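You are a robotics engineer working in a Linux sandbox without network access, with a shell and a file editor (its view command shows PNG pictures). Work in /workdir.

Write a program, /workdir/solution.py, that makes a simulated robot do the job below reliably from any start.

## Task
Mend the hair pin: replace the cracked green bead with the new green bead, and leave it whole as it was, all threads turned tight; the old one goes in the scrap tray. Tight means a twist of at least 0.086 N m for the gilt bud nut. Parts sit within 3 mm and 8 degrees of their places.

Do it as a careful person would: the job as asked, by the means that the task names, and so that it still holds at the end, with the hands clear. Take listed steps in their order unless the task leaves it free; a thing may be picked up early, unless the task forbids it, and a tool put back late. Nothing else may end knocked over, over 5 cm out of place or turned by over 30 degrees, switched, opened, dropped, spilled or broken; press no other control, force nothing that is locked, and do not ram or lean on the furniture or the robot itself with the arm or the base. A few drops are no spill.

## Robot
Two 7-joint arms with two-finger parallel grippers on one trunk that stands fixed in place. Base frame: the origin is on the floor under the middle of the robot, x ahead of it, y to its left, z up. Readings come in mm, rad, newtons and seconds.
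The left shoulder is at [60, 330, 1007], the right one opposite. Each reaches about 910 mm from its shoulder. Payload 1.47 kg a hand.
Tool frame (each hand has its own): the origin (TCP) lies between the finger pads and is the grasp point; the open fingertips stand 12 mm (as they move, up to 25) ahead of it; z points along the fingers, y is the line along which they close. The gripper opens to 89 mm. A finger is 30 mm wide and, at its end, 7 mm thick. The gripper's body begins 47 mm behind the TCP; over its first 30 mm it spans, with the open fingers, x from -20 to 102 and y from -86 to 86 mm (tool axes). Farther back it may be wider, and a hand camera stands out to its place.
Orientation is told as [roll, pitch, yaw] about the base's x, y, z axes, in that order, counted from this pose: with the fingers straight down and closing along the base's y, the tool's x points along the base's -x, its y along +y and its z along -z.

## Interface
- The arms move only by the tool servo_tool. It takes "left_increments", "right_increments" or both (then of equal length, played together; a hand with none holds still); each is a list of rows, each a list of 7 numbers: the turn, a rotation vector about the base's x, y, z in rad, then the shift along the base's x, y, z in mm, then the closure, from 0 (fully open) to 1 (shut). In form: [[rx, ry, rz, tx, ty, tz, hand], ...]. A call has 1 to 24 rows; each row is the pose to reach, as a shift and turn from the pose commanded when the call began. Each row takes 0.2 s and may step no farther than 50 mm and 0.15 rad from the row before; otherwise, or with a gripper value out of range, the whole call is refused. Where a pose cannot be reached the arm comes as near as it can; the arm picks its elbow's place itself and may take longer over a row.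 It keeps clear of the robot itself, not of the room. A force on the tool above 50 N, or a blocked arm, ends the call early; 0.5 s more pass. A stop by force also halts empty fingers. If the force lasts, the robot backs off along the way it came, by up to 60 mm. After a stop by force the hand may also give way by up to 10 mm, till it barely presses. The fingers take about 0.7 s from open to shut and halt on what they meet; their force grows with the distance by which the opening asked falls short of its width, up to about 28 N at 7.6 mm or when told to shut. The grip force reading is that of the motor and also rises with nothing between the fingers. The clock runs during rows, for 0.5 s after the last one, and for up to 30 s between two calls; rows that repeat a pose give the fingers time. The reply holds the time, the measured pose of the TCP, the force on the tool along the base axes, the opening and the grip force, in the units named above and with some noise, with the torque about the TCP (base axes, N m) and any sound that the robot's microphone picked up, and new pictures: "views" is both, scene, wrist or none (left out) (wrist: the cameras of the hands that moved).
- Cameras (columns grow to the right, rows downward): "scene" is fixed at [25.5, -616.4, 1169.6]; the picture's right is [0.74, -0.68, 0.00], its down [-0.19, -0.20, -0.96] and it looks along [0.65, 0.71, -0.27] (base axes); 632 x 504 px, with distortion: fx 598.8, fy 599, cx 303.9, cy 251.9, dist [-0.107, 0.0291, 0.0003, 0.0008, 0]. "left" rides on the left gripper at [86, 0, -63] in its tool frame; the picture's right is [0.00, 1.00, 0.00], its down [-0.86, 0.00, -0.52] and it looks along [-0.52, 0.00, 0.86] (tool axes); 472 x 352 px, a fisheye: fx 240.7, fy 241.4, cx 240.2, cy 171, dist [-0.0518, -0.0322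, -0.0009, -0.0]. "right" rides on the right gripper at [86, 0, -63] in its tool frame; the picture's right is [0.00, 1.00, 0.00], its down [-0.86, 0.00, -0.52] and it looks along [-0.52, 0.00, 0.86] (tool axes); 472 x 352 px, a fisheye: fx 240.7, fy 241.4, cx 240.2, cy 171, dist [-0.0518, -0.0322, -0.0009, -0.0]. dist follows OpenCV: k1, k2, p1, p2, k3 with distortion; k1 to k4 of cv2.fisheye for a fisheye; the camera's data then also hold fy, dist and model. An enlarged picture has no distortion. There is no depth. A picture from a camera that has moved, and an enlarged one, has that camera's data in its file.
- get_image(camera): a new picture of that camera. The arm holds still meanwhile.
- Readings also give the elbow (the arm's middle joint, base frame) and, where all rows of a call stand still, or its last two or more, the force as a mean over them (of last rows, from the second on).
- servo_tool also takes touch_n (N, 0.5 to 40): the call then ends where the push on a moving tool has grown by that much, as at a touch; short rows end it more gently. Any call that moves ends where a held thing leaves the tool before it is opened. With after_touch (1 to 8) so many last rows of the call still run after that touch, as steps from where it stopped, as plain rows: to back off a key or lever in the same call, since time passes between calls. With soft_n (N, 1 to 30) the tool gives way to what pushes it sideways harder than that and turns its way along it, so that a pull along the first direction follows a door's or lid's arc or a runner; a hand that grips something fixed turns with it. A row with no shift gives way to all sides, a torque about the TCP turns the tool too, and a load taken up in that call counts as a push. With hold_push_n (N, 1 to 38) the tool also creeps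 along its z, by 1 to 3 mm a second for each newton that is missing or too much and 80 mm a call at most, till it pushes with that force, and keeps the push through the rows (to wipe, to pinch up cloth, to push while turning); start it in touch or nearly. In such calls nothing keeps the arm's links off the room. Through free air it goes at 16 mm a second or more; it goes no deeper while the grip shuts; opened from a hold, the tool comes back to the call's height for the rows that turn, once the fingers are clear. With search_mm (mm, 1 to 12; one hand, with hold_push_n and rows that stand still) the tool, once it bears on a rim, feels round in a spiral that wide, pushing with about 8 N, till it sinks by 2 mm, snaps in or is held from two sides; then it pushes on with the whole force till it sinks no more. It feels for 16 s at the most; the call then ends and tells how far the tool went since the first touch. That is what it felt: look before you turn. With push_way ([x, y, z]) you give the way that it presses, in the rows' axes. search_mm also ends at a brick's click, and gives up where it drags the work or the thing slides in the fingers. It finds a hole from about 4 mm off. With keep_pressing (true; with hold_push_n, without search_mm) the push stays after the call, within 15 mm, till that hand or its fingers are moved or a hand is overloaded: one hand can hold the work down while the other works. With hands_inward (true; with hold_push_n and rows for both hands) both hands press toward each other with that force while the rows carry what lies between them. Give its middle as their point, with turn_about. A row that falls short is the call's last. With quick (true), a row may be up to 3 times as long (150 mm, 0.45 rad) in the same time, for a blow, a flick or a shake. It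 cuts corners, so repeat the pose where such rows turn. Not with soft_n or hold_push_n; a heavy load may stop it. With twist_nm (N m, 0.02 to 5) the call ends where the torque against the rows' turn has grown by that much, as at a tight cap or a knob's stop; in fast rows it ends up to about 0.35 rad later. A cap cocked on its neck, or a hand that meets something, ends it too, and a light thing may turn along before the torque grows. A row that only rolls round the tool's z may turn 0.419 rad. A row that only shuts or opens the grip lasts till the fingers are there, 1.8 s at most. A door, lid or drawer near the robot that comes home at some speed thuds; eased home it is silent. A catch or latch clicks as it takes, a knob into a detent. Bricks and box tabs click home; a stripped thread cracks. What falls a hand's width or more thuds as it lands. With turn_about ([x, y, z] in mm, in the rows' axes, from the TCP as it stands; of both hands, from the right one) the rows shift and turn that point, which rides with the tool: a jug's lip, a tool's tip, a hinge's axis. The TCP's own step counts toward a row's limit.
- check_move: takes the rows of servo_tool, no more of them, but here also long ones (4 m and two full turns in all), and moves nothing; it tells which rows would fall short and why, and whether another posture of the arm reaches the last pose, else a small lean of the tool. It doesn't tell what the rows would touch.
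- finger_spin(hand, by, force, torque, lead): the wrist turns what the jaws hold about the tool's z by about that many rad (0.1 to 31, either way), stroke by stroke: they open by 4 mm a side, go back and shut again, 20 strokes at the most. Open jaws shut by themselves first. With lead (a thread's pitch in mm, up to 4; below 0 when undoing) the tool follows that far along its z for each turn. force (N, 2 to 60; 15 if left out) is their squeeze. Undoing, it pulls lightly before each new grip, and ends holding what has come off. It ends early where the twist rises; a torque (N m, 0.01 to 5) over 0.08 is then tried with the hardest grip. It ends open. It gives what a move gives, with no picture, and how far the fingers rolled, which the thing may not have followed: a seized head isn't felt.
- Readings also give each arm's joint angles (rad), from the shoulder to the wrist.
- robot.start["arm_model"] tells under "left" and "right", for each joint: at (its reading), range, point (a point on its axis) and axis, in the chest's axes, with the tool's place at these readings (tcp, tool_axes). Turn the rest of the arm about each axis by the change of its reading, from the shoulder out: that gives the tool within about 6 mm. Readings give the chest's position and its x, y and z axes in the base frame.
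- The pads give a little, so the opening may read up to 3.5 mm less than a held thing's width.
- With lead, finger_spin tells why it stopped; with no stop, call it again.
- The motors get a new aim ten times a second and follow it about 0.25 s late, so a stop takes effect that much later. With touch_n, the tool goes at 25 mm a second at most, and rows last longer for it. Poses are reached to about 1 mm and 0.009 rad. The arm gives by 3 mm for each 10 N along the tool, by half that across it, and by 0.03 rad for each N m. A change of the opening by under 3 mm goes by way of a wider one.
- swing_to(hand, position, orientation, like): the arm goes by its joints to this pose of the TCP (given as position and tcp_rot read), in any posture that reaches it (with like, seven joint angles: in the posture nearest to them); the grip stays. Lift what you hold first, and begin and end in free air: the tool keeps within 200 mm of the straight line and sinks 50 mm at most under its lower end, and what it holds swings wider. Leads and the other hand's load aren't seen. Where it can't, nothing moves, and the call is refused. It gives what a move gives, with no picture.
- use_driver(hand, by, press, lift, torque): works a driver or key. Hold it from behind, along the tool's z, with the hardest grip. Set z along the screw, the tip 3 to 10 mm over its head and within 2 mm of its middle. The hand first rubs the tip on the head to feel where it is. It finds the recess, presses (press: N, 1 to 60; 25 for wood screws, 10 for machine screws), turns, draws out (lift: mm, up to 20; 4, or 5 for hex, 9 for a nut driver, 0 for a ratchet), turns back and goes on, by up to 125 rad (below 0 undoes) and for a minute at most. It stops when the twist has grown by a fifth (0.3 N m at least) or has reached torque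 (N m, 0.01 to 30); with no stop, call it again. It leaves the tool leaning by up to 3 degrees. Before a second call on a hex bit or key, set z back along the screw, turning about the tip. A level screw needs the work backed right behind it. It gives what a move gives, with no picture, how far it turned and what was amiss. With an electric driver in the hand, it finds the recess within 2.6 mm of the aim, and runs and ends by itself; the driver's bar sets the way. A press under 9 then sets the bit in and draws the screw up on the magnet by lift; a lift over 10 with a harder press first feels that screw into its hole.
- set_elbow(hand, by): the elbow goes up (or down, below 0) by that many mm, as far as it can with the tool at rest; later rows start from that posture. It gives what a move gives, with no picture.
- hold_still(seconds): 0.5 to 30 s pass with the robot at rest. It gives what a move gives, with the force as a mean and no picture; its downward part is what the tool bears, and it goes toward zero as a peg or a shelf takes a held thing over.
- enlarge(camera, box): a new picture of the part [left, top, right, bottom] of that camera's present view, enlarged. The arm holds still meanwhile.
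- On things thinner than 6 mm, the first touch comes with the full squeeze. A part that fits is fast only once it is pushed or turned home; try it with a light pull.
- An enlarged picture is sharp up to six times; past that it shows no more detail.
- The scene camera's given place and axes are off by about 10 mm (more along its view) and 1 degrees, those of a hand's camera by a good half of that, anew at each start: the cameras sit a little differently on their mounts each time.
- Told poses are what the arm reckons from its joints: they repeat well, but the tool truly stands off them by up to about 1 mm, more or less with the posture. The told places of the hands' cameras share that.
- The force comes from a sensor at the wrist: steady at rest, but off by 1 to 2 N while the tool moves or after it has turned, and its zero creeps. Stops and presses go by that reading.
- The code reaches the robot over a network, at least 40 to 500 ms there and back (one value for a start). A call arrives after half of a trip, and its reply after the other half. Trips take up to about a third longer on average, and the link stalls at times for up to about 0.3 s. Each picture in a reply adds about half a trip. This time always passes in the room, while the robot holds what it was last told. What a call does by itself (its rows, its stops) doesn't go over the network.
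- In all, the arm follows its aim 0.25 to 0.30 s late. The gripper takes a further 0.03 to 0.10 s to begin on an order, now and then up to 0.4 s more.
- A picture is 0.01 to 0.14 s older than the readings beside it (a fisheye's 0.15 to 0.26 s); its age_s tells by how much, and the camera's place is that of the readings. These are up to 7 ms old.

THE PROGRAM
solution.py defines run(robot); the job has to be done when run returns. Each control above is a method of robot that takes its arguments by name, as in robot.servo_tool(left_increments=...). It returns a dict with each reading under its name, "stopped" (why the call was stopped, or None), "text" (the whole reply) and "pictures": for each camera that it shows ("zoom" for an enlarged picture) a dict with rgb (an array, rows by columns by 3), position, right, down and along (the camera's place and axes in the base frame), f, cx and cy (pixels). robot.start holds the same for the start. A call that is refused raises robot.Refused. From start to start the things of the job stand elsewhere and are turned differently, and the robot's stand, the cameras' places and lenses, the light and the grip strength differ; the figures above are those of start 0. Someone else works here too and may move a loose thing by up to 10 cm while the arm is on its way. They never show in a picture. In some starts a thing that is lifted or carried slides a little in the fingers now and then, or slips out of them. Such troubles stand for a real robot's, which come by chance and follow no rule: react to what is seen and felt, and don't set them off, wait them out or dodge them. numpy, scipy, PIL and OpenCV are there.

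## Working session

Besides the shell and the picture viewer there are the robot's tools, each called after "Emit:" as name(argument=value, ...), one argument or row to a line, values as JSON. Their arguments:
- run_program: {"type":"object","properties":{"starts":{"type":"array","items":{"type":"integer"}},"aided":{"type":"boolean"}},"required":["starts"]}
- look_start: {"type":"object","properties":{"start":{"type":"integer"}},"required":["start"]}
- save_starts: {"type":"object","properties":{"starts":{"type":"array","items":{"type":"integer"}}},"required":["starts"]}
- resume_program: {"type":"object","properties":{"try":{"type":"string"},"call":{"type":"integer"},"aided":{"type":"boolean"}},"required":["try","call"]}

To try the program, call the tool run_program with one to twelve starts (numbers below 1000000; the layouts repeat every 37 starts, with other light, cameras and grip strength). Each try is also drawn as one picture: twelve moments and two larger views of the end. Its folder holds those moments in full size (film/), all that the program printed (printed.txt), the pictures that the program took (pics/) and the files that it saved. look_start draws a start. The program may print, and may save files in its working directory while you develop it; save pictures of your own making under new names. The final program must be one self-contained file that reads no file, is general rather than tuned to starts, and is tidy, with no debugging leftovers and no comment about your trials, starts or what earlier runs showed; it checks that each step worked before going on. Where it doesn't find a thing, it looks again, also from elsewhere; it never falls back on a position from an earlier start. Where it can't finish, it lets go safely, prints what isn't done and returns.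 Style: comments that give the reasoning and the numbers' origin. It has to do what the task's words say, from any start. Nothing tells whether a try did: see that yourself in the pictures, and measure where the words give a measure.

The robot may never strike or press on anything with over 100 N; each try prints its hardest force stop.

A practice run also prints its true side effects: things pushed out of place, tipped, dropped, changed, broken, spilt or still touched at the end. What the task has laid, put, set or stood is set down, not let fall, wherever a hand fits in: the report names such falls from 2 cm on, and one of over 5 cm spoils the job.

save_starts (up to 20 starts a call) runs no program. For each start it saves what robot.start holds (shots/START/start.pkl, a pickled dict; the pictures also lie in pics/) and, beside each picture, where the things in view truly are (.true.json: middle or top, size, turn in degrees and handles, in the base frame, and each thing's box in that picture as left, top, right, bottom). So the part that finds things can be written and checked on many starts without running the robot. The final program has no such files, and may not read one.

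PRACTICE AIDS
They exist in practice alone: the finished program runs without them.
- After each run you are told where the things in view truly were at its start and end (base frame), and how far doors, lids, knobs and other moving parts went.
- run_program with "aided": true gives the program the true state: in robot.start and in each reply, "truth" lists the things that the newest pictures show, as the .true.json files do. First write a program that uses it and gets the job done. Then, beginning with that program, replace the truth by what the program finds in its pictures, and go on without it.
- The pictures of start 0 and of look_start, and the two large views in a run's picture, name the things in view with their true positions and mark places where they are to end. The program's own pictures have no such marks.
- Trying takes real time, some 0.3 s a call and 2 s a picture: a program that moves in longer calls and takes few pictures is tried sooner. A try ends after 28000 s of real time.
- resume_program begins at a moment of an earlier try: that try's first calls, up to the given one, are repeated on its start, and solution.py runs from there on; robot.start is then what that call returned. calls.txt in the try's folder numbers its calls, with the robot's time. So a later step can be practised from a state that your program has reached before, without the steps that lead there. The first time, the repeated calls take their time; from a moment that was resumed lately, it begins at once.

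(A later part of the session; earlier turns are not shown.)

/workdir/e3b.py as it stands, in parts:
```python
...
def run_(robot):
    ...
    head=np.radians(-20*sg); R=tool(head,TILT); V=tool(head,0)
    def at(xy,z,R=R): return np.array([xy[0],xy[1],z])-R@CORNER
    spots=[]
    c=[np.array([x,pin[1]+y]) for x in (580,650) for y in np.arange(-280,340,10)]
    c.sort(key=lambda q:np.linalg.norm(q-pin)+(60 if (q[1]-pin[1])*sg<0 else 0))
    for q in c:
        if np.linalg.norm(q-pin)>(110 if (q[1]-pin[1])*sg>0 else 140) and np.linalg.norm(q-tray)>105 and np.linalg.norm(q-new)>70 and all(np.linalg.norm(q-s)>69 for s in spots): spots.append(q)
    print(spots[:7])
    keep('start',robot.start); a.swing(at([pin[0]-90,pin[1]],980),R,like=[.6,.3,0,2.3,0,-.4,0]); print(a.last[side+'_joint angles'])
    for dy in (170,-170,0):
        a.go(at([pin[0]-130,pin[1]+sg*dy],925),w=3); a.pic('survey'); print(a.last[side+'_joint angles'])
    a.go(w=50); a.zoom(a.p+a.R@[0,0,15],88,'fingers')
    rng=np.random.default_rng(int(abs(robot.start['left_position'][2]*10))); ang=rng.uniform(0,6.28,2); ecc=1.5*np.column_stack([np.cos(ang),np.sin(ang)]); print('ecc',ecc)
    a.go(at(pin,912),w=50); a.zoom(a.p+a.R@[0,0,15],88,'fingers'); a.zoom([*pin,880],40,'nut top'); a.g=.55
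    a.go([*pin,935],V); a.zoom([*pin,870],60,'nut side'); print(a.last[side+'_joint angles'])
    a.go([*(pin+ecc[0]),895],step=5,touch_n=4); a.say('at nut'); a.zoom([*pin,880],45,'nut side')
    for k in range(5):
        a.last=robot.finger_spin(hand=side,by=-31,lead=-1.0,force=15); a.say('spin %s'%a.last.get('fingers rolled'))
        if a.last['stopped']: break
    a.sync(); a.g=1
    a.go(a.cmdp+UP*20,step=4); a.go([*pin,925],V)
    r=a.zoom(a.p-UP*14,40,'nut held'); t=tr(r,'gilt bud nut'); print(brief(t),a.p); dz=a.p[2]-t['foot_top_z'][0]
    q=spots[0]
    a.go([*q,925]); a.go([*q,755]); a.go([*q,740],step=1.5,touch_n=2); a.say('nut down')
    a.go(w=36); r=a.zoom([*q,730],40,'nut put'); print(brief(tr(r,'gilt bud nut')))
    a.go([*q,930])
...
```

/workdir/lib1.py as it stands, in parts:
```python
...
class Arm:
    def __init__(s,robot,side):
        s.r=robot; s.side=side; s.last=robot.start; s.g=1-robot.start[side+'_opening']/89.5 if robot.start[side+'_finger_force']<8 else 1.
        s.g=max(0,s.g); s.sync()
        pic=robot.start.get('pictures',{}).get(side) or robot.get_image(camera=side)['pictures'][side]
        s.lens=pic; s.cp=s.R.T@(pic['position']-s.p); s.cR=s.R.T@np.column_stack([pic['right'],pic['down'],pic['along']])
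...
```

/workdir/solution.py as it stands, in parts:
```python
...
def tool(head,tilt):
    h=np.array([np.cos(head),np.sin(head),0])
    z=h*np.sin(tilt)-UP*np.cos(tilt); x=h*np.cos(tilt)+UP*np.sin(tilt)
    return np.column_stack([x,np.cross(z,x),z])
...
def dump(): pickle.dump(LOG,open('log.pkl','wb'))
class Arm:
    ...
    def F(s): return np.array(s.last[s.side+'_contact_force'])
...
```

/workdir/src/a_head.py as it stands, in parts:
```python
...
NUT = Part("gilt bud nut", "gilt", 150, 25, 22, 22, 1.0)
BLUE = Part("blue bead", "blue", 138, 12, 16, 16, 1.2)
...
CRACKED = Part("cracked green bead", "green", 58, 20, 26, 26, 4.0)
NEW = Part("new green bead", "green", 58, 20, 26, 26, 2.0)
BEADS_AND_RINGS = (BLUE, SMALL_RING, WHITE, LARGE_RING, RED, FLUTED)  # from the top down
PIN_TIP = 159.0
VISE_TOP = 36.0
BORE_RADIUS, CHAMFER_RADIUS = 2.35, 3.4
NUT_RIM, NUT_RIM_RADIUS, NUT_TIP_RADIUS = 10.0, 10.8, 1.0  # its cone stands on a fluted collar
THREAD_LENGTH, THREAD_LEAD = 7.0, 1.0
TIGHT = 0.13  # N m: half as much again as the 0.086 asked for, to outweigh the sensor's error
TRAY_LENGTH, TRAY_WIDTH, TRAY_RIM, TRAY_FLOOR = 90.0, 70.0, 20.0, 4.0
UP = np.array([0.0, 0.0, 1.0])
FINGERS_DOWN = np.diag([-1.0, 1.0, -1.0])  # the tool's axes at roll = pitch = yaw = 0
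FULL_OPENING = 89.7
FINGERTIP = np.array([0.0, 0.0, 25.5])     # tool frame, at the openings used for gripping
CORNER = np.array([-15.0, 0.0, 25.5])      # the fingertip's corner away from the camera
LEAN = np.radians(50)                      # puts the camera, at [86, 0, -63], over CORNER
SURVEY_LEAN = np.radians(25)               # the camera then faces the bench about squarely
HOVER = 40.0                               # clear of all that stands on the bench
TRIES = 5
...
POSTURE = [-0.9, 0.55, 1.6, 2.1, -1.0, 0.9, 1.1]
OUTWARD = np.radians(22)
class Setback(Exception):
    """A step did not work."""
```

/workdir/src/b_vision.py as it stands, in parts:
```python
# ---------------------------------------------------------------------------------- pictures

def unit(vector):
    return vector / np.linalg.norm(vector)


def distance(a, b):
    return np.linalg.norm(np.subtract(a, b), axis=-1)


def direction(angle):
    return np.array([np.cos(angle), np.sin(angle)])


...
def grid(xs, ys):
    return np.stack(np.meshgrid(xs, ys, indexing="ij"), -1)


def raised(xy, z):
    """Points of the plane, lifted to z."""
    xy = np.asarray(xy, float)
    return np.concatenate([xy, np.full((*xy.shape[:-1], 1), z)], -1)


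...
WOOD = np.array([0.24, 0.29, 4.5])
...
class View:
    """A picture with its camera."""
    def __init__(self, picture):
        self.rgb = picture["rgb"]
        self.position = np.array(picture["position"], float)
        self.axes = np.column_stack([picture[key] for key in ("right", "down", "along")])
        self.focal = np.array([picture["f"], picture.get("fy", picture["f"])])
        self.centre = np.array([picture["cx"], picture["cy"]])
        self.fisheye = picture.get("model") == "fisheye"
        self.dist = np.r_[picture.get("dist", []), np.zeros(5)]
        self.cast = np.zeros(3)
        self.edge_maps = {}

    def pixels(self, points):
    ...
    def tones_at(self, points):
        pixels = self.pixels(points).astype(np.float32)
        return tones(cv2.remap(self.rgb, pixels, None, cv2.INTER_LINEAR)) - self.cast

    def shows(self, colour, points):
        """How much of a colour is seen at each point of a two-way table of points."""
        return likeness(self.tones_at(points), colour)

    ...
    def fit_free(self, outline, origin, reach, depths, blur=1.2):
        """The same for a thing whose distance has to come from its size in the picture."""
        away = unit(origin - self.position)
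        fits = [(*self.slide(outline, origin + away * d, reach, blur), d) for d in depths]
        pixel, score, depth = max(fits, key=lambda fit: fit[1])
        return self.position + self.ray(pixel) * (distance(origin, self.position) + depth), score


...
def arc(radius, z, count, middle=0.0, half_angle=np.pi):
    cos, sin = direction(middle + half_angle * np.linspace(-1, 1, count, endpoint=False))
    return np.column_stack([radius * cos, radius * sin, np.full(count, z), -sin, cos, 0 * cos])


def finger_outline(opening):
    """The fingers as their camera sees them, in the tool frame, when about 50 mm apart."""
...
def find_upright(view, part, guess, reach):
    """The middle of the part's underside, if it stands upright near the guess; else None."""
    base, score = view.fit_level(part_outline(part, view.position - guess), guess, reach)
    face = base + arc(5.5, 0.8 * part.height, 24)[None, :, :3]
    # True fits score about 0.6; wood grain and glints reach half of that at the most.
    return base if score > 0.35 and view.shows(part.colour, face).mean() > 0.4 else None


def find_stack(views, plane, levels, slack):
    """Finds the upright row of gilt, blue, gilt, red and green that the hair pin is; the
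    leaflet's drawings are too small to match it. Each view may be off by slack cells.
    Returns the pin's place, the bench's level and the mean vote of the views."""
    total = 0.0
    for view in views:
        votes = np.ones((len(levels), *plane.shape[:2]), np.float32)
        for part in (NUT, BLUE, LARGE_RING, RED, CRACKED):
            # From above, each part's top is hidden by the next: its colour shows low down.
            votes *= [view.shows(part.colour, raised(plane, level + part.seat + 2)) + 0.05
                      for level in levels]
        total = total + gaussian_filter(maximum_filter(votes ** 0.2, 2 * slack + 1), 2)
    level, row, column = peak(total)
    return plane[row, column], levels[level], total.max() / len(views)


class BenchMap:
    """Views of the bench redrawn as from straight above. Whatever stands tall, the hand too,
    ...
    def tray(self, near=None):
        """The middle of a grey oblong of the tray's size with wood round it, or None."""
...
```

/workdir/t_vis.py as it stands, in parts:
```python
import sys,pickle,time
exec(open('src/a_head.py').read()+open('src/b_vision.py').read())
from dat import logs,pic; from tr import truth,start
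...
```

```bash
cd /workdir && python3 - <<'E'
s=open('src/a_head.py').read()
s=s.replace("= 10.0, 10.8, 1.0  # its cone","= 11.7, 10.9, 1.0  # its bud")
open('src/a_head.py','w').write(s)
s=open('src/b_vision.py').read()
a=s.index("    face = base + arc(5.5"); b=s.index("def find_stack")
s=s[:a]+'''    # True fits score 0.4 to 0.8, the smooth nut's about 0.15 less; grain and glints give 0.2.
    fits = score > (0.2 if part is NUT else 0.3)
    face = base + arc(5.5, 0.7 * part.height, 24)[None, :, :3]
    return base if fits and view.shows(part.colour, face).mean() > 0.35 else None


'''+s[b:]
open('src/b_vision.py','w').write(s)
E
cat > src/c_hand.py <<'E'
# ------------------------------------------------------------------------------------ motion

def tool_axes(heading, lean):
    """The tool's axes when the fingers lean from straight down toward the heading, with the
    camera on their upper side."""
    return Rotation.from_euler("ZY", [heading + np.pi, lean]).as_matrix() @ FINGERS_DOWN


def grip_point(lean):
    return CORNER if lean > 0 else FINGERTIP


def turn_between(start, end):
    return Rotation.from_matrix(end @ start.T).as_rotvec()


def blend(start, end, share):
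    """The pose, a pair of position and axes, that lies a share of the way from start to end."""
    turn = Rotation.from_rotvec(share * turn_between(start[1], end[1])).as_matrix()
    return start[0] + share * (end[0] - start[0]), turn @ start[1]


def hand_gap(pose, opening, points):
    """The least distance of the points from the hand, taken as boxes in (x, |y|, z)."""
    half = opening / 2
    boxes = np.array([[(-15, half, -20), (15, half + 8, 26)],     # finger
                      [(-8, half, -25), (8, half + 15, 14)],      # knuckle
                      [(-15, 0, -60), (15, half + 42, -20)],      # links
                      [(-45, 0, -250), (45, 62, -62)],            # body
                      [(0, 0, -95), (105, 22, -45)]])             # camera
    local = (points - pose[0]) @ pose[1]
    local[:, 1] = abs(local[:, 1])
    return min(distance(local, np.clip(local, *box)).min(initial=np.inf) for box in boxes)


class Hand:
    """One arm with its gripper and camera."""

    def __init__(self, robot, side):
        self.robot, self.side, self.reply = robot, side, robot.start
        self.aim = self.measured()  # rows count from the commanded pose, which no reply tells
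        self.opening = FULL_OPENING
        self.lens = self.in_tool_frame(View(robot.start["pictures"][side]))
        self.told_places = [self.lens.position]
        self.camera_shift, self.camera_turn = np.zeros(3), np.eye(3)  # from told to true

    def read(self, name):
        return self.reply[f"{self.side}_{name}"]

    def measured(self):
        axes = Rotation.from_euler("xyz", self.read("tcp_rot")).as_matrix() @ FINGERS_DOWN
        return np.array(self.read("position"), float), axes

    def holds(self, part):
        """Told to shut, the fingers stand apart by about the part's width or height."""
        return self.opening == 0 and self.read("opening") > min(part.width, part.height) - 4

    def play(self, poses, **options):
        closure = 1 - self.opening / FULL_OPENING
        rows = [[*map(float, turn_between(self.aim[1], axes)), *map(float, position - self.aim[0]), closure]
                for position, axes in poses]
        self.reply = self.robot.servo_tool(**{f"{self.side}_increments": rows}, **options)
        stopped = self.reply["stopped"]
        if stopped or distance(self.measured()[0], poses[-1][0]) > 6:
            self.aim = self.measured()
            return stopped or "the arm fell short of its aim"
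        # The arm rests some 0.4 mm off its aim, so only a little of each reading is taken over.
        self.aim = blend(poses[-1], self.measured(), 0.2)
        return None

    def follow(self, legs, **options):
        """Goes along legs of (pose, mm per row). Returns why it stopped early, or None."""
        poses = [self.aim]
        for end, step in legs:
            start = poses[-1]
            count = int(max(distance(start[0], end[0]) / step,
                            np.linalg.norm(turn_between(start[1], end[1])) / 0.13) + 0.95)
            poses += [blend(start, end, (i + 1) / count) for i in range(count)]
        poses = poses[1:] + [legs[-1][0]]  # a last row at rest lets the arm catch up
        for first in range(0, len(poses), 24):
            stopped = self.play(poses[first:first + 24], **options)
            if stopped:
                return stopped
        return None

    def move(self, *poses, step=40):
        stopped = self.follow([(pose, step) for pose in poses])
        if stopped:
            raise Setback(stopped)

    def shifted(self, shift):
        return self.aim[0] + shift, self.aim[1]

    def lower(self, pose, slowly, force=3.0):
        """Goes down to the pose or to a touch, creeping over the last mm given by slowly, since
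        a stop takes a quarter of a second. Returns how far above the pose it ended."""
        legs = [(pose, 1.2)]
        if self.aim[0][2] > pose[0][2] + slowly:
            legs.insert(0, ((pose[0] + slowly * UP, pose[1]), 4.0))
        self.follow(legs, touch_n=force)
        return self.measured()[0][2] - pose[0][2]

    def set_fingers(self, opening):
        self.opening = opening
        self.play([self.aim])

    def swing(self, pose):
        orientation = Rotation.from_matrix(pose[1] @ FINGERS_DOWN).as_euler("xyz")
        self.reply = self.robot.swing_to(hand=self.side, position=pose[0].tolist(),
                                         orientation=orientation.tolist(), like=POSTURE)
        self.aim = self.measured()

    def spin(self, way, **options):
        """Turns what is between the fingers (way 1 does up, -1 undoes) until something stops
        it. Returns how far the fingers turned, in rad, and why they stopped."""
        turned = 0.0
        for _ in range(5):  # a call makes about 16 rad, and the thread has 44
            self.reply = self.robot.finger_spin(hand=self.side, by=31.0 * way,
                                                lead=THREAD_LEAD * way, **options)
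            turned += abs(self.reply.get("fingers rolled", 0.0))
            if self.reply["stopped"]:
                break
        self.aim = self.measured()
        self.opening = 0 if self.read("finger_force") > 8 else self.read("opening")
        return turned, self.reply["stopped"] or "it kept turning"

    def roll_to(self, angle):
        """Rolls the wrist back to an angle of its last joint; the short way may cross its stop."""
        position, axes = self.aim
        roll = angle - self.read("joint angles")[-1]
        self.move(*[(position, axes @ Rotation.from_euler("z", roll * share).as_matrix())
                    for share in (0.5, 1.0)])

    def in_tool_frame(self, view):
        position, axes = self.measured()
        view.position, view.axes = (view.position - position) @ axes, axes.T @ view.axes
        return view

    def look(self, point=None, radius=0.0):
        """A picture from the hand's camera: all of it, or enlarged round a point."""
        position, axes = self.measured()
        if point is None:
            view = View(self.robot.get_image(camera=self.side)["pictures"][self.side])
        else:
            sight = (point - position) @ axes - self.camera_shift - self.lens.position
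            middle = self.lens.pixels(self.lens.position + sight @ self.camera_turn)
            half = int(np.clip(radius * self.lens.focal[0] / np.linalg.norm(sight), 40, 120))
            u, v = np.clip(middle, half, np.subtract(self.lens.rgb.shape[1::-1], half + 1))
            box = [int(edge) for edge in (u - half, v - half, u + half, v + half)]
            view = View(self.robot.enlarge(camera=self.side, box=box)["pictures"]["zoom"])
        self.told_places.append((view.position - position) @ axes)
        view.position += axes @ self.camera_shift
        view.axes = axes @ self.camera_turn @ axes.T @ view.axes
        return view

    def calibrate_on_fingers(self):
        """Finds the camera's true place and roll from where the fingers show. True if it did."""
        self.set_fingers(50)
        self.camera_shift, self.camera_turn = np.zeros(3), np.eye(3)
        outline = finger_outline(self.read("opening"))
        middle = outline[:, :3].mean(0)
        view = self.in_tool_frame(self.look(self.aim[0] + self.aim[1] @ middle, 43))
        view.position, told_axes = np.median(self.told_places, 0), view.axes
        rough, _ = view.fit_free(outline, np.zeros(3), 18, np.arange(-24, 25, 3), blur=2.5)
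        fits = []
        for roll in np.radians(np.arange(-2, 2.1, 0.25)):
            turn = Rotation.from_rotvec(roll * unit(middle - view.position)).as_matrix()
            view.axes = turn @ told_axes
            fits.append((*view.fit_free(outline, rough, 1.5, np.arange(-4, 4.1, 0.5)), turn))
        seen, score, self.camera_turn = max(fits, key=lambda fit: fit[1])
        self.camera_shift = -seen
        return score > 0.5

    def tilt_camera(self, turn):
        """Corrects the camera by a small turn (base axes) about the fingers, which stay put."""
        turn = Rotation.from_rotvec(turn @ self.aim[1]).as_matrix()
        lever = self.lens.position + self.camera_shift - finger_outline(50)[:, :3].mean(0)
        self.camera_shift = self.camera_shift + turn @ lever - lever
        self.camera_turn = turn @ self.camera_turn


E
cat > src/d_job.py <<'E'
# --------------------------------------------------------------------------------------- job

class Job:
    def __init__(self, robot):
        self.robot = robot
        self.hand = self.shoulder = None
        self.pin = self.level = self.tray = self.bench = None
        self.cast = np.zeros(3)
        self.stack = [NUT, *BEADS_AND_RINGS, CRACKED]  # what is on the pin, from the top down
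        self.places = {}         # where each part was last known to be
        self.carried = None
        self.overview = None     # the bench as last seen from over the pin
        self.undone_by = 0.0     # rad that it took to get the nut off

    # -- poses and paths

    def heading(self, xy):
        away = xy - self.shoulder
        return np.arctan2(away[1], away[0]) + np.sign(self.shoulder[1]) * OUTWARD

    def point(self, xy, height):
        return raised(xy, self.level + height)

    def pose(self, xy, height, lean=LEAN, heading=None):
        """The pose that puts the grip at this place and height."""
        axes = tool_axes(self.heading(xy) if heading is None else heading, lean)
        return self.point(xy, height) - axes @ grip_point(lean), axes

    def grip_place(self, pose):
        """Where the grip is in a pose, as a place and a height."""
        position, axes = pose
        point = position + axes @ grip_point(axes[2, 0] - 0.1)
        return point[:2], point[2] - self.level

    def at_height(self, height):
        """The pose straight above or below the present one."""
        return self.hand.shifted((height - self.grip_place(self.hand.aim)[1]) * UP)

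    def clear_height(self):
        """At this height the fingers, and a part in them, pass over the pin."""
        return (NUT.seat + NUT.height + 4 if NUT in self.stack else PIN_TIP) + 12

    def travel(self, xy, height=None, lean=LEAN, heading=None):
        """Goes up, across and down; a short way, straight."""
        clear = self.clear_height()
        height = clear if height is None else height
        start, start_height = self.grip_place(self.hand.aim)
        poses = [self.pose(xy, height, lean, heading)]
        if distance(start, xy) > 25 or np.linalg.norm(turn_between(self.hand.aim[1], poses[0][1])) > 0.1:
            poses[:0] = [self.at_height(max(start_height, clear)),
                         self.pose(xy, max(height, clear), lean, heading)]
        self.hand.move(*poses)

    def pin_points(self):
        """Points on the vise, the pin and what is on it."""
        rings = [(25, VISE_TOP), *((12, z) for z in np.arange(VISE_TOP, self.clear_height() - 10, 8))]
        rings += [(part.span / 2, z) for part in self.stack if part.span > part.width
                  for z in np.arange(part.seat + 5, 0, -15)]  # the hand comes down past a ring
        return np.vstack([arc(radius, z, 16)[:, :3] for radius, z in rings]) + self.point(self.pin, 0)

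    def low_points(self, part, xy):
        """Points on whatever else stands on the bench near a part."""
        off = distance(self.bench.plane, xy)
        cells = self.bench.plane[(self.bench.bare == 0) & (off > part.span / 2 + 8) & (off < 70)]
        others = [arc(other.span / 2, other.height / 2, 24)[:, :3] + self.point(place, 0)
                  for other, place in self.places.items() if other is not part]
        return np.vstack([self.point(cells, 12), *others])

    def free_heading(self, part, xy, opening, lean):
        """A heading, near the usual one, with which the hand can come down on a part."""
        tall, low = self.pin_points(), self.low_points(part, xy)
        choices = []
        for swerve in np.radians(np.arange(-20, 41, 10)):  # inward lies the singular pose
            heading = self.heading(xy) + np.sign(self.shoulder[1]) * swerve
            pose = self.pose(xy, part.lift, lean, heading)
            gap = hand_gap(pose, opening, tall)
            if gap > 3:
                worth = min(gap, 15) + 2 * min(hand_gap(pose, opening, low), 5) - 4 * abs(swerve)
                choices.append((worth, heading))
        return max(choices)[1] if choices else None

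    def free_spot(self, part):
        """A bare spot for a part: beside the pin, so that the hand passes it, and back from
        the bench's edge if there is room."""
        lean = 0.0 if part is NUT else LEAN
        room = max(part.span / 2, part.width / 2 + 19) + 10  # with the open fingers, and to spare
        for bench in self.maps():
            spots = bench.plane[::4, ::4][bench.room()[::4, ::4] > room]
            for other, place in self.places.items():
                spots = spots[distance(spots, place) > room + max(other.span / 2, 20)]
            # The upright hand that carries the nut reaches no farther than to the pin, and
            # its camera stands out toward the leaflet.
            reach, foremost = (670, -40) if part is NUT else (830, 10)
            ahead, aside = (spots - self.pin).T
            spots = spots[(distance(spots, self.shoulder) < reach) & (ahead < foremost) & (abs(aside) > 100)]
            cost = distance(spots, self.pin) + 2 * np.maximum(self.pin[0] - 60 - spots[:, 0], 0)
            tall = self.pin_points()
            for spot in spots[np.argsort(cost)]:
                if hand_gap(self.pose(spot, 0, lean), part.width + 12, tall) > 25:
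                    return spot
        raise Setback(f"no room on the bench for the {part.name}")

    # -- looking

    def look(self, point=None, radius=0.0):
        view = self.hand.look(point, radius)
        view.cast = self.cast
        return view

    def look_from(self, ahead, aside):
        self.travel(self.pin + [ahead, aside], 215, SURVEY_LEAN)
        return self.look()

    def survey(self, wide=False):
        """Maps the bench from three places in front of the pin, or from three others."""
        stands = ((-70, 260), (-160, 50), (-70, -230)) if wide else ((-130, 170), (-130, 0), (-130, -170))
        own_side = np.sign(self.shoulder[1])
        views = [self.look_from(ahead, own_side * aside) for ahead, aside in stands]
        self.bench = BenchMap(views, self.pin, self.level)
        return self.bench

    def surveys(self):
        return (self.survey(wide) for wide in (False, True))

    def maps(self):
        """The map at hand, then new ones for as long as the caller keeps asking."""
        yield self.overview
        yield from self.surveys()

    def find_pin_roughly(self):
        """From the three cameras as they stand; good to about 4 cm."""
        plane = grid(np.arange(450, 900, 4.0), np.arange(-500, 500, 4.0))  # the arms' reach
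        pictures = self.robot.start["pictures"]
        for _ in range(3):
            views = [View(picture) for picture in pictures.values()]
            self.pin, self.level, vote = find_stack(views, plane, np.arange(660, 790, 4.0), slack=3)
            if vote > 0.25:
                return
            pictures = {name: self.robot.get_image(camera=name)["pictures"][name] for name in pictures}
        raise Setback("the hair pin is not to be seen")

    def take_bearings(self):
        """Brings the nearer arm to the bench and finds the pin, the tray and the new bead."""
        self.find_pin_roughly()
        side, other, sign = ("left", "right", 1) if self.pin[1] > 0 else ("right", "left", -1)
        self.shoulder = np.array([60.0, 330.0 * sign])
        idle = Hand(self.robot, other)
        idle.follow([((np.array([330.0, -330.0 * sign, 1170.0]), idle.aim[1]), 40)])  # out of the way
        self.hand = Hand(self.robot, side)
        self.hand.swing(self.pose(self.pin - [140, 0], 240, SURVEY_LEAN))
        self.hand.opening = 12  # nearly shut, the fingers hide less
        views = self.survey().views

        # Most of what lies beside and before the pin is wood, which gives the colour cast.
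        bare = self.point(self.pin + grid(np.arange(-90, 20, 5), np.arange(-250, 250, 5)), 0)
        self.cast = np.median([view.tones_at(bare) for view in views], (0, 1, 2)) - WOOD

        for aside in (0, 80, -80):  # another background, should the first be too dark
            self.travel(self.pin + [-130, aside], 215, SURVEY_LEAN)
            if self.hand.calibrate_on_fingers():
                break
        else:
            raise Setback("the hand's camera does not show the fingers clearly")
E
echo
```

```text
(no output)
```

```bash
cd /workdir && python3 - <<'E'
s=open('src/c_hand.py').read()
s=s.replace('''        self.told_places = [self.lens.position]
        self.camera_shift, self.camera_turn = np.zeros(3), np.eye(3)  # from told to true
''','''        self.told_places = [self.lens.position]  # of the camera, in the tool frame; they scatter
        self.camera_place, self.camera_turn = self.lens.position, np.eye(3)  # as it truly sits
''')
s=s.replace("@ axes - self.camera_shift - self.lens.position","@ axes - self.camera_place")
s=s.replace("view.position += axes @ self.camera_shift","view.position += axes @ (self.camera_place - np.median(self.told_places, 0))")
s=s.replace("        self.camera_shift, self.camera_turn = np.zeros(3), np.eye(3)\n","        self.camera_place, self.camera_turn = self.lens.position, np.eye(3)\n")
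s=s.replace("view.position, told_axes = np.median(self.told_places, 0), view.axes","view.position, told_axes = self.camera_place, view.axes")
s=s.replace("self.camera_shift = -seen","self.camera_place = self.camera_place - seen")
s=s.replace('''        lever = self.lens.position + self.camera_shift - finger_outline(50)[:, :3].mean(0)
        self.camera_shift = self.camera_shift + turn @ lever - lever
''','''        fingers = finger_outline(50)[:, :3].mean(0)
        self.camera_place = fingers + turn @ (self.camera_place - fingers)
''')
open('src/c_hand.py','w').write(s)
s=open('src/d_job.py').read()
s=s[:s.index("    def take_bearings")]+'''    def bring_arm(self):
        """Brings the nearer arm to the bench and calibrates its camera."""
        side, other, sign = ("left", "right", 1) if self.pin[1] > 0 else ("right", "left", -1)
        self.shoulder = np.array([60.0, 330.0 * sign])
        idle = Hand(self.robot, other)
        idle.follow([((np.array([330.0, 330.0 * sign, 1170.0]), idle.aim[1]), 40)])  # out of the way
        self.hand = Hand(self.robot, side)
        self.hand.swing(self.pose(self.pin - [130, 0], 240, SURVEY_LEAN))
        for aside in (170, 80, 0):  # another background, should one be too dark
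            self.travel(self.pin + [-130, sign * aside], 215, SURVEY_LEAN)
            if self.hand.calibrate_on_fingers():
                return
        raise Setback("the hand's camera does not show the fingers clearly")

    def find_things(self):
        """Finds the pin to a few mm, the tray and the new bead, before anything is undone."""
        self.hand.opening = 12  # nearly shut, the fingers hide less
        views = []
        for bench in self.surveys():
            views += bench.views
            # Most of what lies beside and before the pin is wood, which gives the colour cast.
            wood = self.point(self.pin + grid(np.arange(-90, 20, 5), np.arange(-250, 250, 5)), 0)
            self.cast += np.median([view.tones_at(wood) for view in views], (0, 1, 2)) - WOOD
            near = self.pin + grid(np.arange(-90, 90, 2.0), np.arange(-60, 60, 2.0))
            pin, level, vote = find_stack(views, near, self.level + np.arange(-60, 60, 2.0), slack=0)
            if vote < 0.18:  # what is not there gets 0.05 to 0.12
                continue
            self.pin, self.level = pin, level
            self.bench = self.overview = BenchMap(views, pin, level)
            self.tray, beads = self.bench.tray(), self.bench.patches(NEW)
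            if self.tray is not None and len(beads):
                self.places[NEW] = beads[0]
                return
        raise Setback("the pin, the scrap tray or the new bead is not to be seen")

    def feel_bench(self):
        """Takes the bench's level by a light touch, since the fingers work 1 mm above it."""
        spot = self.free_spot(BLUE)
        self.hand.opening = 22
        self.travel(spot, 25)
        if not 1 < self.hand.lower(self.pose(spot, -12), slowly=20) < 24:
            raise Setback("the bench is not where it was seen")
        self.level += self.grip_place(self.hand.measured())[1]

    def measure_pin(self):
        """Takes the pin's axis from the nut, seen from two heights. If the nut seems to move
        between them, the camera is tilted by that much."""
        self.hand.opening = 50
        heights, seen = np.array([80.0, 0.0]) + self.clear_height(), []
        for height in heights:
            for aside in (0, 4, -4):
                self.travel(self.pin + [0, aside], height)
                guess = self.point(self.pin, NUT.seat)
                base = find_upright(self.look(guess + NUT_RIM * UP, 26), NUT, guess, 10)
                if base is not None:
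                    seen.append(base)
                    break
            else:
                raise Setback("the nut does not show on the pin")
        drift = (seen[0] - seen[1]) / (heights[0] - heights[1])
        self.hand.tilt_camera(np.cross(UP, drift))
        # The camera was set true at the fingers' middle, 16 mm above their corner.
        self.pin = (seen[1] - drift * (heights[1] + 16 - NUT.seat - NUT_RIM))[:2]
        self.places.update({part: self.pin for part in self.stack})

    def seen_on_pin(self, part):
        self.hand.opening = part.width + 10
        self.travel(self.pin)
        seat = self.point(self.pin, part.seat)
        view = self.look(seat, 25)
        rises = (0.0, THREAD_LENGTH) if part is NUT else (0.0,)
        seen = any(find_upright(view, part, seat + rise * UP, 4) is not None for rise in rises)
        self.stack = [part] * seen + [other for other in self.stack if other is not part]
        return seen

    def likely_places(self, part):
        """Where the part was last known to be, then wherever fresh maps show its like."""
        last = self.places[part]
        if distance(last, self.pin) > 40:
            yield last
        for bench in self.surveys():
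            others = [place for other, place in self.places.items() if other is not part]
            patches = [xy for xy in bench.patches(part) if distance(others, xy).min() > 14]
            yield from [xy for xy in patches if distance(xy, self.shoulder) < 850][:3]

    def locate(self, part):
        """Finds the part on the bench, from right above it."""
        for xy in self.likely_places(part):
            for _ in range(3):
                heading = self.free_heading(part, xy, part.width + 10, LEAN)
                if heading is None:
                    break
                self.hand.opening = part.width + 14
                self.travel(xy, HOVER, LEAN, heading)
                base = find_upright(self.look(self.point(xy, 8), 32), part, self.point(xy, 0), 15)
                if base is None:
                    break
                if distance(base[:2], xy) < 4:
                    return base[:2]
                xy = base[:2]
        raise Setback(f"the {part.name} is not to be found")

    def seen_in_hand(self, part):
        """How far the carried part stands from the pin's axis."""
        xy, height = self.grip_place(self.hand.measured())
        guess = self.point(xy, height - part.lift)
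        base = find_upright(self.look(guess + 0.6 * part.height * UP, 22), part, guess, 7)
        self.check_hold(part)
        if base is None:
            raise Setback(f"the {part.name} sits askew in the fingers")
        return base[:2] - self.pin

    # -- taking

    def check_hold(self, part):
        if not self.hand.holds(part):
            raise Setback(f"the {part.name} is not in the fingers")

    def grip(self, part, pose):
        """Comes down on the part with open fingers and shuts them."""
        if self.hand.lower(pose, slowly=3, force=4.0) > 2.5:
            raise Setback(f"something is in the way of the {part.name}")
        self.hand.set_fingers(0)
        self.carried = part
        self.check_hold(part)

    def stand_over_nut(self):
        """From the look at the nut, stands the hand upright with the nut between its fingers."""
        self.hand.opening = 42
        self.hand.move(self.pose(self.pin, NUT.seat + 19, 0.0))
        if self.hand.lower(self.pose(self.pin, NUT.seat + NUT.lift, 0.0), slowly=0, force=4.0) > 3:
            raise Setback("something is in the way of the nut")

    def leave_nut(self, roll):
        """Rises from the pin's tip and undoes the roll that turning has left in the wrist."""
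        self.hand.move(self.at_height(PIN_TIP + 12), step=4)
        self.hand.roll_to(roll)

    def unscrew(self):
        self.stand_over_nut()
        roll = self.hand.read("joint angles")[-1]
        turned, why = self.hand.spin(-1)
        self.undone_by += turned
        self.carried = NUT
        self.leave_nut(roll)
        if not self.hand.holds(NUT):
            raise Setback(f"the nut did not come off: {why}")

    def take(self, part):
        """Takes the part from the pin or from the bench, wherever it is."""
        if distance(self.places[part], self.pin) < 15 and self.seen_on_pin(part):
            self.overview = BenchMap([self.look()], self.pin, self.level)
            if part is NUT:
                self.unscrew()
            else:
                self.grip(part, self.pose(self.pin, part.seat + part.lift))
                self.hand.move(self.at_height(PIN_TIP + 12), step=8)
            self.stack.remove(part)
        else:
            xy = self.places[part] = self.locate(part)
            lean = 0.0 if part is NUT else LEAN
            self.hand.opening = part.width + 10
            heading = self.free_heading(part, xy, self.hand.opening, lean)
            if heading is None:
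                raise Setback(f"the hand has no room at the {part.name}")
            self.hand.move(self.pose(xy, HOVER - 10, lean, heading))
            self.grip(part, self.pose(xy, part.lift, lean, heading))
        self.check_hold(part)

    # -- putting

    def let_go(self, part):
        self.places[part] = self.grip_place(self.hand.aim)[0]
        self.carried = None
        self.hand.set_fingers(part.width + 8)

    def set_down(self, part, xy, ground, lean=LEAN, heading=None):
        self.travel(xy, HOVER, lean, heading)
        self.check_hold(part)
        # Aimed 3 mm too deep; a part that has slid down in the fingers touches a little early.
        if self.hand.lower(self.pose(xy, ground + part.lift - 3, lean, heading), slowly=9) > 9:
            raise Setback(f"the {part.name} did not get down to its place")
        self.let_go(part)

    def park(self, part):
        self.set_down(part, self.free_spot(part), 0.0, 0.0 if part is NUT else LEAN)

    def look_at_tray(self):
        """Finds the tray afresh, from just short of it, where the fingers do not hide it."""
        surveys = self.surveys()
        for _ in range(4):
            self.travel(self.tray - 35 * direction(self.heading(self.tray)), None, SURVEY_LEAN)
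            seen = BenchMap([self.look()], self.pin, self.level).tray(near=self.tray)
            if seen is not None and distance(seen, self.tray) < 30:
                self.tray = seen
                return
            if seen is None:
                seen = next((xy for xy in map(BenchMap.tray, surveys) if xy is not None), self.tray)
            self.tray = seen
        raise Setback("the scrap tray is not to be found")

    def scrap(self, part):
        self.look_at_tray()
        heading = self.free_heading(part, self.tray, part.width + 8, LEAN)
        self.set_down(part, self.tray, TRAY_FLOOR, LEAN, heading)
        self.hand.move(self.at_height(HOVER))
        floor = self.point(self.tray, TRAY_FLOOR)
        view = self.look(floor, 45)
        around = self.point(self.tray + grid(*[np.arange(-20, 21, 1.0)] * 2), TRAY_FLOOR + 8)
        if view.shows("green", around).mean() < 0.08 or view.shows("wood", around).mean() > 0.25:
            raise Setback(f"the {part.name} is not in the tray")

    def thread(self, part):
        """Brings the bore over the pin by sight, and slides the part down to its seat."""
        self.travel(self.pin)
        for _ in range(3):
            self.hand.move(self.hand.shifted(raised(-self.seen_in_hand(part), 0.0)))
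            if self.hand.lower(self.at_height(PIN_TIP + part.lift - 10), slowly=14, force=4.0) < 2:
                break
            self.hand.move(self.at_height(self.clear_height()), step=8)
        else:
            raise Setback(f"the {part.name} does not go onto the pin")
        self.hand.lower(self.at_height(part.seat + part.lift - 1.5), slowly=7, force=5.0)
        self.let_go(part)
        self.hand.move(self.at_height(self.clear_height()), step=20)
        if not self.seen_on_pin(part):
            raise Setback(f"the {part.name} is not on the pin")

    def screw_on(self, nut):
        self.travel(self.pin, lean=0.0)
        self.hand.move(self.hand.shifted(raised(-self.seen_in_hand(nut), 0.0)))
        self.hand.lower(self.at_height(nut.seat + nut.lift), slowly=25)
        self.check_hold(nut)
        roll = self.hand.read("joint angles")[-1]
        turned, why = self.hand.spin(1, torque=TIGHT)
        self.let_go(nut)
        self.stack.insert(0, nut)
        self.leave_nut(roll)
        # A nut that is cocked on its thread binds too, but long before it is down.
        if "torque" not in why or turned < self.undone_by - 10:
            raise Setback(f"the nut is not tight: {why}")
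        if not self.seen_on_pin(nut):
            raise Setback("the nut is not on the pin")

    # -- the whole

    def bring(self, part, put):
        """Takes a part and puts it somewhere, beginning afresh after each setback."""
        for _ in range(TRIES):
            try:
                if self.carried is part:  # still held from the last try: grip it anew
                    self.park(part)
                self.take(part)
                put(part)
                return
            except Setback as setback:
                print(f"Trying again, as {setback}.")
                if self.carried is part and not self.hand.holds(part):
                    self.let_go(part)
        raise Setback(f"{TRIES} tries with the {part.name} failed")

    def steps(self):
        """The job's steps, each with its wording."""
        return [(NUT, self.park, "take off the {}"),
                *((part, self.park, "take off the {}") for part in BEADS_AND_RINGS),
                (CRACKED, self.scrap, "put the {} in the scrap tray"),
                *((part, self.thread, "thread the {}") for part in (NEW, *BEADS_AND_RINGS[::-1])),
                (NUT, self.screw_on, "screw the {} tight")]

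    def withdraw(self):
        """Sets down whatever is still held and takes the hand away from the work."""
        if self.carried is not None and self.hand.holds(self.carried):
            self.park(self.carried)
        if self.hand is not None:
            self.travel(self.pin + [-130, np.sign(self.shoulder[1]) * 150], 230, SURVEY_LEAN)


def run(robot):
    job = Job(robot)
    steps = job.steps()
    try:
        job.find_pin_roughly()
        job.bring_arm()
        job.find_things()
        job.feel_bench()
        job.measure_pin()
        while steps:
            job.bring(*steps[0][:2])
            steps.pop(0)
        print("The hair pin is mended, and the cracked bead is in the scrap tray.")
    except (Setback, robot.Refused) as trouble:
        print(f"Stopped, as {trouble}.")
        print("Not done: " + "; ".join(words.format(part.name) for part, _, words in steps) + ".")
    try:
        job.withdraw()
    except (Setback, robot.Refused) as trouble:
        print(f"The hand could not withdraw, as {trouble}.")
'''
open('src/d_job.py','w').write(s)
E
cat > src/z_dev.py <<'E'


# ---- development tracing
import time as _t, pickle as _pk, functools as _ft
_run = run
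_T = []
def _fmt(x):
    if isinstance(x, Part): return x.name
    if isinstance(x, np.ndarray): return str(np.round(x, 2).tolist()) if x.size < 4 else '<a>'
    if isinstance(x, (float, np.floating)): return '%.2f' % x
    if isinstance(x, (tuple, list)): return '(' + ' '.join(map(_fmt, x)) + ')'
    return str(x) if isinstance(x, (str, int, bool, np.bool_, type(None))) else '.'
class _Rob:
    def __init__(s, r): s.r = r; s.start = r.start; s.Refused = r.Refused; s.n = 0; s.t0 = _t.time(); s.time = 0
    def __getattr__(s, k):
        def f(**a):
            s.n += 1
            if s.n > 900 or _t.time() - s.t0 > 3300: raise RuntimeError('budget')
            r = getattr(s.r, k)(**a); s.time = r.get('time_s', s.time)
            for l in r['text'].split('\n'):
                if 'heard' in l or 'left the' in l or 'reach' in l or 'short' in l: _T.append('%d !! %s' % (s.n, l[:200]))
            return r
        return f
_R = [None]
def _trace(owner, name, extra=None):
    f = owner[name] if isinstance(owner, dict) else getattr(owner, name)
    @_ft.wraps(f)
    def g(*a, **k):
        try: o = f(*a, **k)
        except Exception as e:
            _T.append('%d %.0fs %s%s RAISED %s' % (_R[0].n, _R[0].time, name, _fmt(a[1:]), e)); raise
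        _T.append('%d %.0fs %s%s -> %s %s' % (_R[0].n, _R[0].time, name, _fmt(a[1:]), _fmt(o), _fmt(extra(a[0])) if extra else '')); return o
    if isinstance(owner, dict): owner[name] = g
    else: setattr(owner, name, g)
_h = lambda h: (np.array(h.read('position')), 'F', np.array(h.read('contact_force')), h.read('opening'), (h.reply['stopped'] or '')[:60])
_trace(Hand, 'lower', _h); _trace(Hand, 'set_fingers', _h); _trace(Hand, 'spin', _h); _trace(Hand, 'roll_to', lambda h: h.read('joint angles')); _trace(Hand, 'swing', lambda h: h.read('joint angles'))
_trace(Hand, 'calibrate_on_fingers', lambda h: h.camera_place); _trace(Hand, 'tilt_camera', lambda h: np.degrees(Rotation.from_matrix(h.camera_turn).as_rotvec()))
_trace(View, 'fit_level'); _trace(BenchMap, 'tray'); _trace(globals(), 'find_stack')
for _n in ('free_spot', 'free_heading', 'seen_on_pin', 'locate', 'seen_in_hand', 'take'): _trace(Job, _n)
for _n in ('feel_bench', 'measure_pin', 'find_things'): _trace(Job, _n, lambda j: (j.pin, j.level, j.cast))
_trace(Job, 'bring', lambda j: j.hand.read('joint angles'))
_V = []; _look = Job.look
def _lk(s, *a):
    v = _look(s, *a); _V.append((_R[0].n, {k: x for k, x in vars(v).items() if k != 'edge_maps'})); return v
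Job.look = _lk
def run(robot):
    _R[0] = _Rob(robot)
    try: _run(_R[0])
    finally:
        open('trace.txt', 'w').write('\n'.join(_T) + '\n'); _pk.dump(_V, open('views.pkl', 'wb'))
E
cat > build.sh <<'E'
cd /workdir; cat src/a_head.py src/b_vision.py src/c_hand.py src/d_job.py > final.py; cp final.py solution.py
for f in "$@"; do cat src/$f.py >> solution.py; done
python3 -c "import solution" && wc -l final.py
E
sh build.sh z_dev; python3 - <<'E'
import numpy as np, final as F, lib1, kin
print(abs(F.tool_axes(.3,.8)-lib1.tool(.3,.8)).max())
q=np.array([.09,1.08,.98,.83,-.82,1.53,.63])
for side in('left','right'):
    A=kin.fk(q,side)[1];B=kin.fk(q+[0,0,0,0,0,0,.3],side)[1]; print(lib1.Rot.from_matrix(A.T@B).as_rotvec().round(2), kin.fk(np.array(F.POSTURE),side)[0])
E
```

```text
956 final.py
3.3306690738754696e-16
[ 0.  -0.  -0.3] [539.25384355  74.1974804  960.52011494]
[ 0.  -0.   0.3] [539.52110785 -74.15918954 960.57206039]
```

```bash
cd /workdir && python3 - <<'E'
s=open('src/c_hand.py').read()
s=s.replace('''        roll = angle - self.read("joint angles")[-1]
''','''        model = self.robot.start["arm_model"][self.side]
        roll = (angle - self.read("joint angles")[-1]) * np.dot(model["axis"][-1], model["tool_axes"][2])
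''')
open('src/c_hand.py','w').write(s)
s=open('src/d_job.py').read()
s=s.replace("[330.0, 330.0 * sign, 1170.0]","[330.0, -330.0 * sign, 1170.0]")
open('src/d_job.py','w').write(s)
E
sh build.sh z_dev; python3 -m pyflakes final.py 2>&1 | head
```

```text
957 final.py
python3.13: No module named pyflakes
```

Emit:
run_program(
  starts=[37,38,39,62],
)

```text
start 37: the program ran to its end; ended at 254 s after 48 calls; force stops 0; side effects: pin bud is still touched; picture: runs/008_start37/film.png
truly, at the start (base frame, mm): gilt foot cup middle [675.0, -30.0, 773.0], turned -90.0 degrees; new green bead middle [716.0, -90.0, 730.0], turned -180.0 degrees; fluted gilt bead middle [675.0, -30.0, 803.0], turned -90.0 degrees; red bead middle [675.0, -30.0, 816.0], turned -90.0 degrees; large petal ring middle [675.0, -30.0, 829.0], turned -90.0 degrees; white bead middle [675.0, -30.0, 841.0], turned -90.0 degrees; small petal ring middle [675.0, -30.0, 852.0], turned -90.0 degrees; blue bead middle [675.0, -30.0, 864.0], turned -90.0 degrees; gilt bud nut middle [675.0, -30.0, 882.0], turned -90.0 degrees; cracked green bead middle [675.0, -30.0, 788.0], turned -90.0 degrees; pin scrap top [690.0, -230.0, 724.0], turned -90.0 degrees
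truly, at the end (base frame, mm): gilt foot cup middle [675.0, -30.0, 773.0], turned -90.0 degrees; new green bead middle [716.0, -90.0, 730.0], turned -180.0 degrees; fluted gilt bead middle [675.0, -30.0, 803.0], turned -90.0 degrees; red bead middle [675.0, -30.0, 816.0], turned -90.0 degrees; large petal ring middle [675.0, -30.0, 829.0], turned -90.0 degrees; white bead middle [675.0, -30.0, 841.0], turned -90.0 degrees; small petal ring middle [675.0, -30.0, 852.0], turned -90.0 degrees; blue bead middle [675.0, -30.0, 864.0], turned -89.0 degrees; gilt bud nut middle [609.0, -293.0, 902.0], turned -107.0 degrees; cracked green bead middle [675.0, -30.0, 788.0], turned -90.0 degrees; pin scrap top [690.0, -230.0, 724.0], turned -90.0 degrees; scrap tray middle [690.0, -230.0, 730.0], turned -90.0 degrees; steel wire spool middle [815.0, -325.0, 738.0], turned -90.0 degrees; brass wire spool middle [895.0, -315.0, 738.0], turned -90.0 degrees; hair pin leaflet middle [846.0, -30.0, 853.0], turned -90.0 degrees
Trying again, as stopped in row 9 (right hand): the held thing left the tool; the commanded pose is now the measured one.
Trying again, as the arm fell short of its aim.
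Trying again, as the arm fell short of its aim.
Trying again, as the arm fell short of its aim.
Trying again, as the arm fell short of its aim.
Stopped, as 5 tries with the gilt bud nut failed.
Not done: take off the gilt bud nut; take off the blue bead; take off the small petal ring; take off the white bead; take off the large petal ring; take off the red bead; take off the fluted gilt bead; put the cracked green bead in the scrap tray; thread the new green bead; thread the fluted gilt bead; thread the red bead; thread the large petal ring; thread the white bead; thread the small petal ring; thread the blue bead; screw the gilt bud nut tight.
The hand could not withdraw, as the arm fell short of its aim.

start 38: the program ran to its end; ended at 711 s after 216 calls; force stops 0; side effects: none; picture: runs/008_start38/film.png
truly, at the start (base frame, mm): gilt foot cup middle [675.0, 120.0, 773.0], turned -90.0 degrees; new green bead middle [618.0, 386.0, 730.0], turned 157.0 degrees; fluted gilt bead middle [675.0, 120.0, 803.0], turned -90.0 degrees; red bead middle [675.0, 120.0, 816.0], turned -90.0 degrees; large petal ring middle [675.0, 120.0, 829.0], turned -90.0 degrees; white bead middle [675.0, 120.0, 841.0], turned -90.0 degrees; small petal ring middle [675.0, 120.0, 852.0], turned -90.0 degrees; blue bead middle [675.0, 120.0, 864.0], turned -90.0 degrees; gilt bud nut middle [675.0, 120.0, 882.0], turned -90.0 degrees; cracked green bead middle [675.0, 120.0, 788.0], turned -90.0 degrees; pin scrap top [579.0, 109.0, 724.0], turned 96.0 degrees; scrap tray middle [579.0, 109.0, 730.0], turned 96.0 degrees
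truly, at the end (base frame, mm): gilt foot cup middle [675.0, 120.0, 773.0], turned -91.0 degrees; new green bead middle [675.0, 120.0, 788.0], turned 132.0 degrees; fluted gilt bead middle [675.0, 120.0, 803.0], turned -90.0 degrees; red bead middle [675.0, 120.0, 816.0], turned -90.0 degrees; large petal ring middle [675.0, 120.0, 829.0], turned -90.0 degrees; white bead middle [675.0, 120.0, 841.0], turned -90.0 degrees; small petal ring middle [675.0, 120.0, 852.0], turned -90.0 degrees; blue bead middle [675.0, 120.0, 864.0], turned -90.0 degrees; gilt bud nut middle [675.0, 120.0, 882.0], turned -170.0 degrees; cracked green bead middle [580.0, 113.0, 734.0], turned -95.0 degrees; pin scrap top [579.0, 109.0, 724.0], turned 95.0 degrees; scrap tray middle [579.0, 109.0, 730.0], turned 95.0 degrees; hair pin leaflet middle [822.0, 108.0, 853.0], turned -92.0 degrees; vice screw bar middle [350.0, -525.0, 866.0], turned to 0.0 degrees (shut 0.0, open 200.0); iron wire spool middle [815.0, 410.0, 738.0], turned -90.0 degrees; vice jaw middle [350.0, -600.0, 890.0], slid to 0.0 (shut 0.0, open 80.0)
truly, parts that move: vice screw bar turns from 0 (shut) to 200 (open) degrees: 0 at the start, 0 to 0 on the way, 0 at the end; vice jaw slides from 0 (shut) to 80 (open) mm: 0 at the start, 0 to 0 on the way, 0 at the end
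The hair pin is mended, and the cracked bead is in the scrap tray.

start 39: the program ran to its end; ended at 713 s after 216 calls; force stops 0; side effects: none; picture: runs/008_start39/film.png
truly, at the start (base frame, mm): gilt foot cup middle [675.0, 20.0, 773.0], turned -90.0 degrees; new green bead middle [566.0, 121.0, 730.0], turned 6.0 degrees; fluted gilt bead middle [675.0, 20.0, 803.0], turned -90.0 degrees; red bead middle [675.0, 20.0, 816.0], turned -90.0 degrees; large petal ring middle [675.0, 20.0, 829.0], turned -90.0 degrees; white bead middle [675.0, 20.0, 841.0], turned -90.0 degrees; small petal ring middle [675.0, 20.0, 852.0], turned -90.0 degrees; blue bead middle [675.0, 20.0, 864.0], turned -90.0 degrees; gilt bud nut middle [675.0, 20.0, 882.0], turned -90.0 degrees; cracked green bead middle [675.0, 20.0, 788.0], turned -90.0 degrees; pin scrap top [690.0, -180.0, 724.0], turned -90.0 degrees
truly, at the end (base frame, mm): gilt foot cup middle [675.0, 20.0, 773.0], turned -90.0 degrees; new green bead middle [675.0, 20.0, 788.0], turned 3.0 degrees; fluted gilt bead middle [675.0, 20.0, 803.0], turned -90.0 degrees; red bead middle [675.0, 20.0, 816.0], turned -90.0 degrees; large petal ring middle [675.0, 20.0, 829.0], turned -89.0 degrees; white bead middle [675.0, 20.0, 841.0], turned -89.0 degrees; small petal ring middle [675.0, 20.0, 852.0], turned -89.0 degrees; blue bead middle [675.0, 20.0, 864.0], turned -88.0 degrees; gilt bud nut middle [675.0, 20.0, 882.0], turned -154.0 degrees; cracked green bead middle [691.0, -181.0, 734.0], turned -102.0 degrees; pin scrap top [690.0, -180.0, 724.0], turned -90.0 degrees; hair pin leaflet middle [845.0, 37.0, 853.0], turned -89.0 degrees; iron wire spool middle [815.0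, 310.0, 738.0], turned -90.0 degrees; steel casting flask middle [705.0, 485.0, 795.0], turned -90.0 degrees; copper wire spool middle [810.0, 395.0, 738.0], turned -90.0 degrees; vice screw bar middle [350.0, -625.0, 866.0], turned to 0.0 degrees (shut 0.0, open 200.0)
truly, parts that move: vice screw bar turns from 0 (shut) to 200 (open) degrees: 0 at the start, 0 to 0 on the way, 0 at the end
The hair pin is mended, and the cracked bead is in the scrap tray.

start 62: the program ran to its end; ended at 615 s after 210 calls; force stops 0; side effects: pin bud is still touched; picture: runs/008_start62/film.png
truly, at the start (base frame, mm): gilt foot cup middle [675.0, -80.0, 773.0], turned -90.0 degrees; new green bead middle [621.0, -66.0, 730.0], turned -107.0 degrees; fluted gilt bead middle [675.0, -80.0, 803.0], turned -90.0 degrees; red bead middle [675.0, -80.0, 816.0], turned -90.0 degrees; large petal ring middle [675.0, -80.0, 829.0], turned -90.0 degrees; white bead middle [675.0, -80.0, 841.0], turned -90.0 degrees; small petal ring middle [675.0, -80.0, 852.0], turned -90.0 degrees; blue bead middle [675.0, -80.0, 864.0], turned -90.0 degrees; gilt bud nut middle [675.0, -80.0, 882.0], turned -90.0 degrees; cracked green bead middle [675.0, -80.0, 788.0], turned -90.0 degrees; pin scrap top [690.0, -280.0, 724.0], turned -90.0 degrees
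truly, at the end (base frame, mm): gilt foot cup middle [675.0, -80.0, 773.0], turned -90.0 degrees; new green bead middle [675.0, -80.0, 788.0], turned -100.0 degrees; fluted gilt bead middle [675.0, -81.0, 803.0], turned -90.0 degrees; red bead middle [675.0, -81.0, 816.0], turned -90.0 degrees; large petal ring middle [675.0, -81.0, 829.0], turned -91.0 degrees; white bead middle [675.0, -80.0, 841.0], turned -91.0 degrees; small petal ring middle [675.0, -80.0, 852.0], turned -89.0 degrees; blue bead middle [675.0, -81.0, 864.0], turned -90.0 degrees; gilt bud nut middle [611.0, -309.0, 901.0], turned -118.0 degrees; cracked green bead middle [691.0, -279.0, 734.0], turned -107.0 degrees; pin scrap top [690.0, -280.0, 724.0], turned -90.0 degrees; scrap tray middle [690.0, -280.0, 730.0], turned -90.0 degrees; steel wire spool middle [815.0, -375.0, 738.0], turned -90.0 degrees; brass wire spool middle [895.0, -365.0, 738.0], turned -90.0 degrees; hair pin leaflet middle [840.0, -43.0, 853.0], turned -91.0 degrees
Trying again, as the arm fell short of its aim.
Trying again, as the arm fell short of its aim.
Trying again, as the arm fell short of its aim.
Trying again, as the arm fell short of its aim.
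Trying again, as the arm fell short of its aim.
Stopped, as 5 tries with the gilt bud nut failed.
Not done: screw the gilt bud nut tight.
The hand could not withdraw, as the arm fell short of its aim.
```

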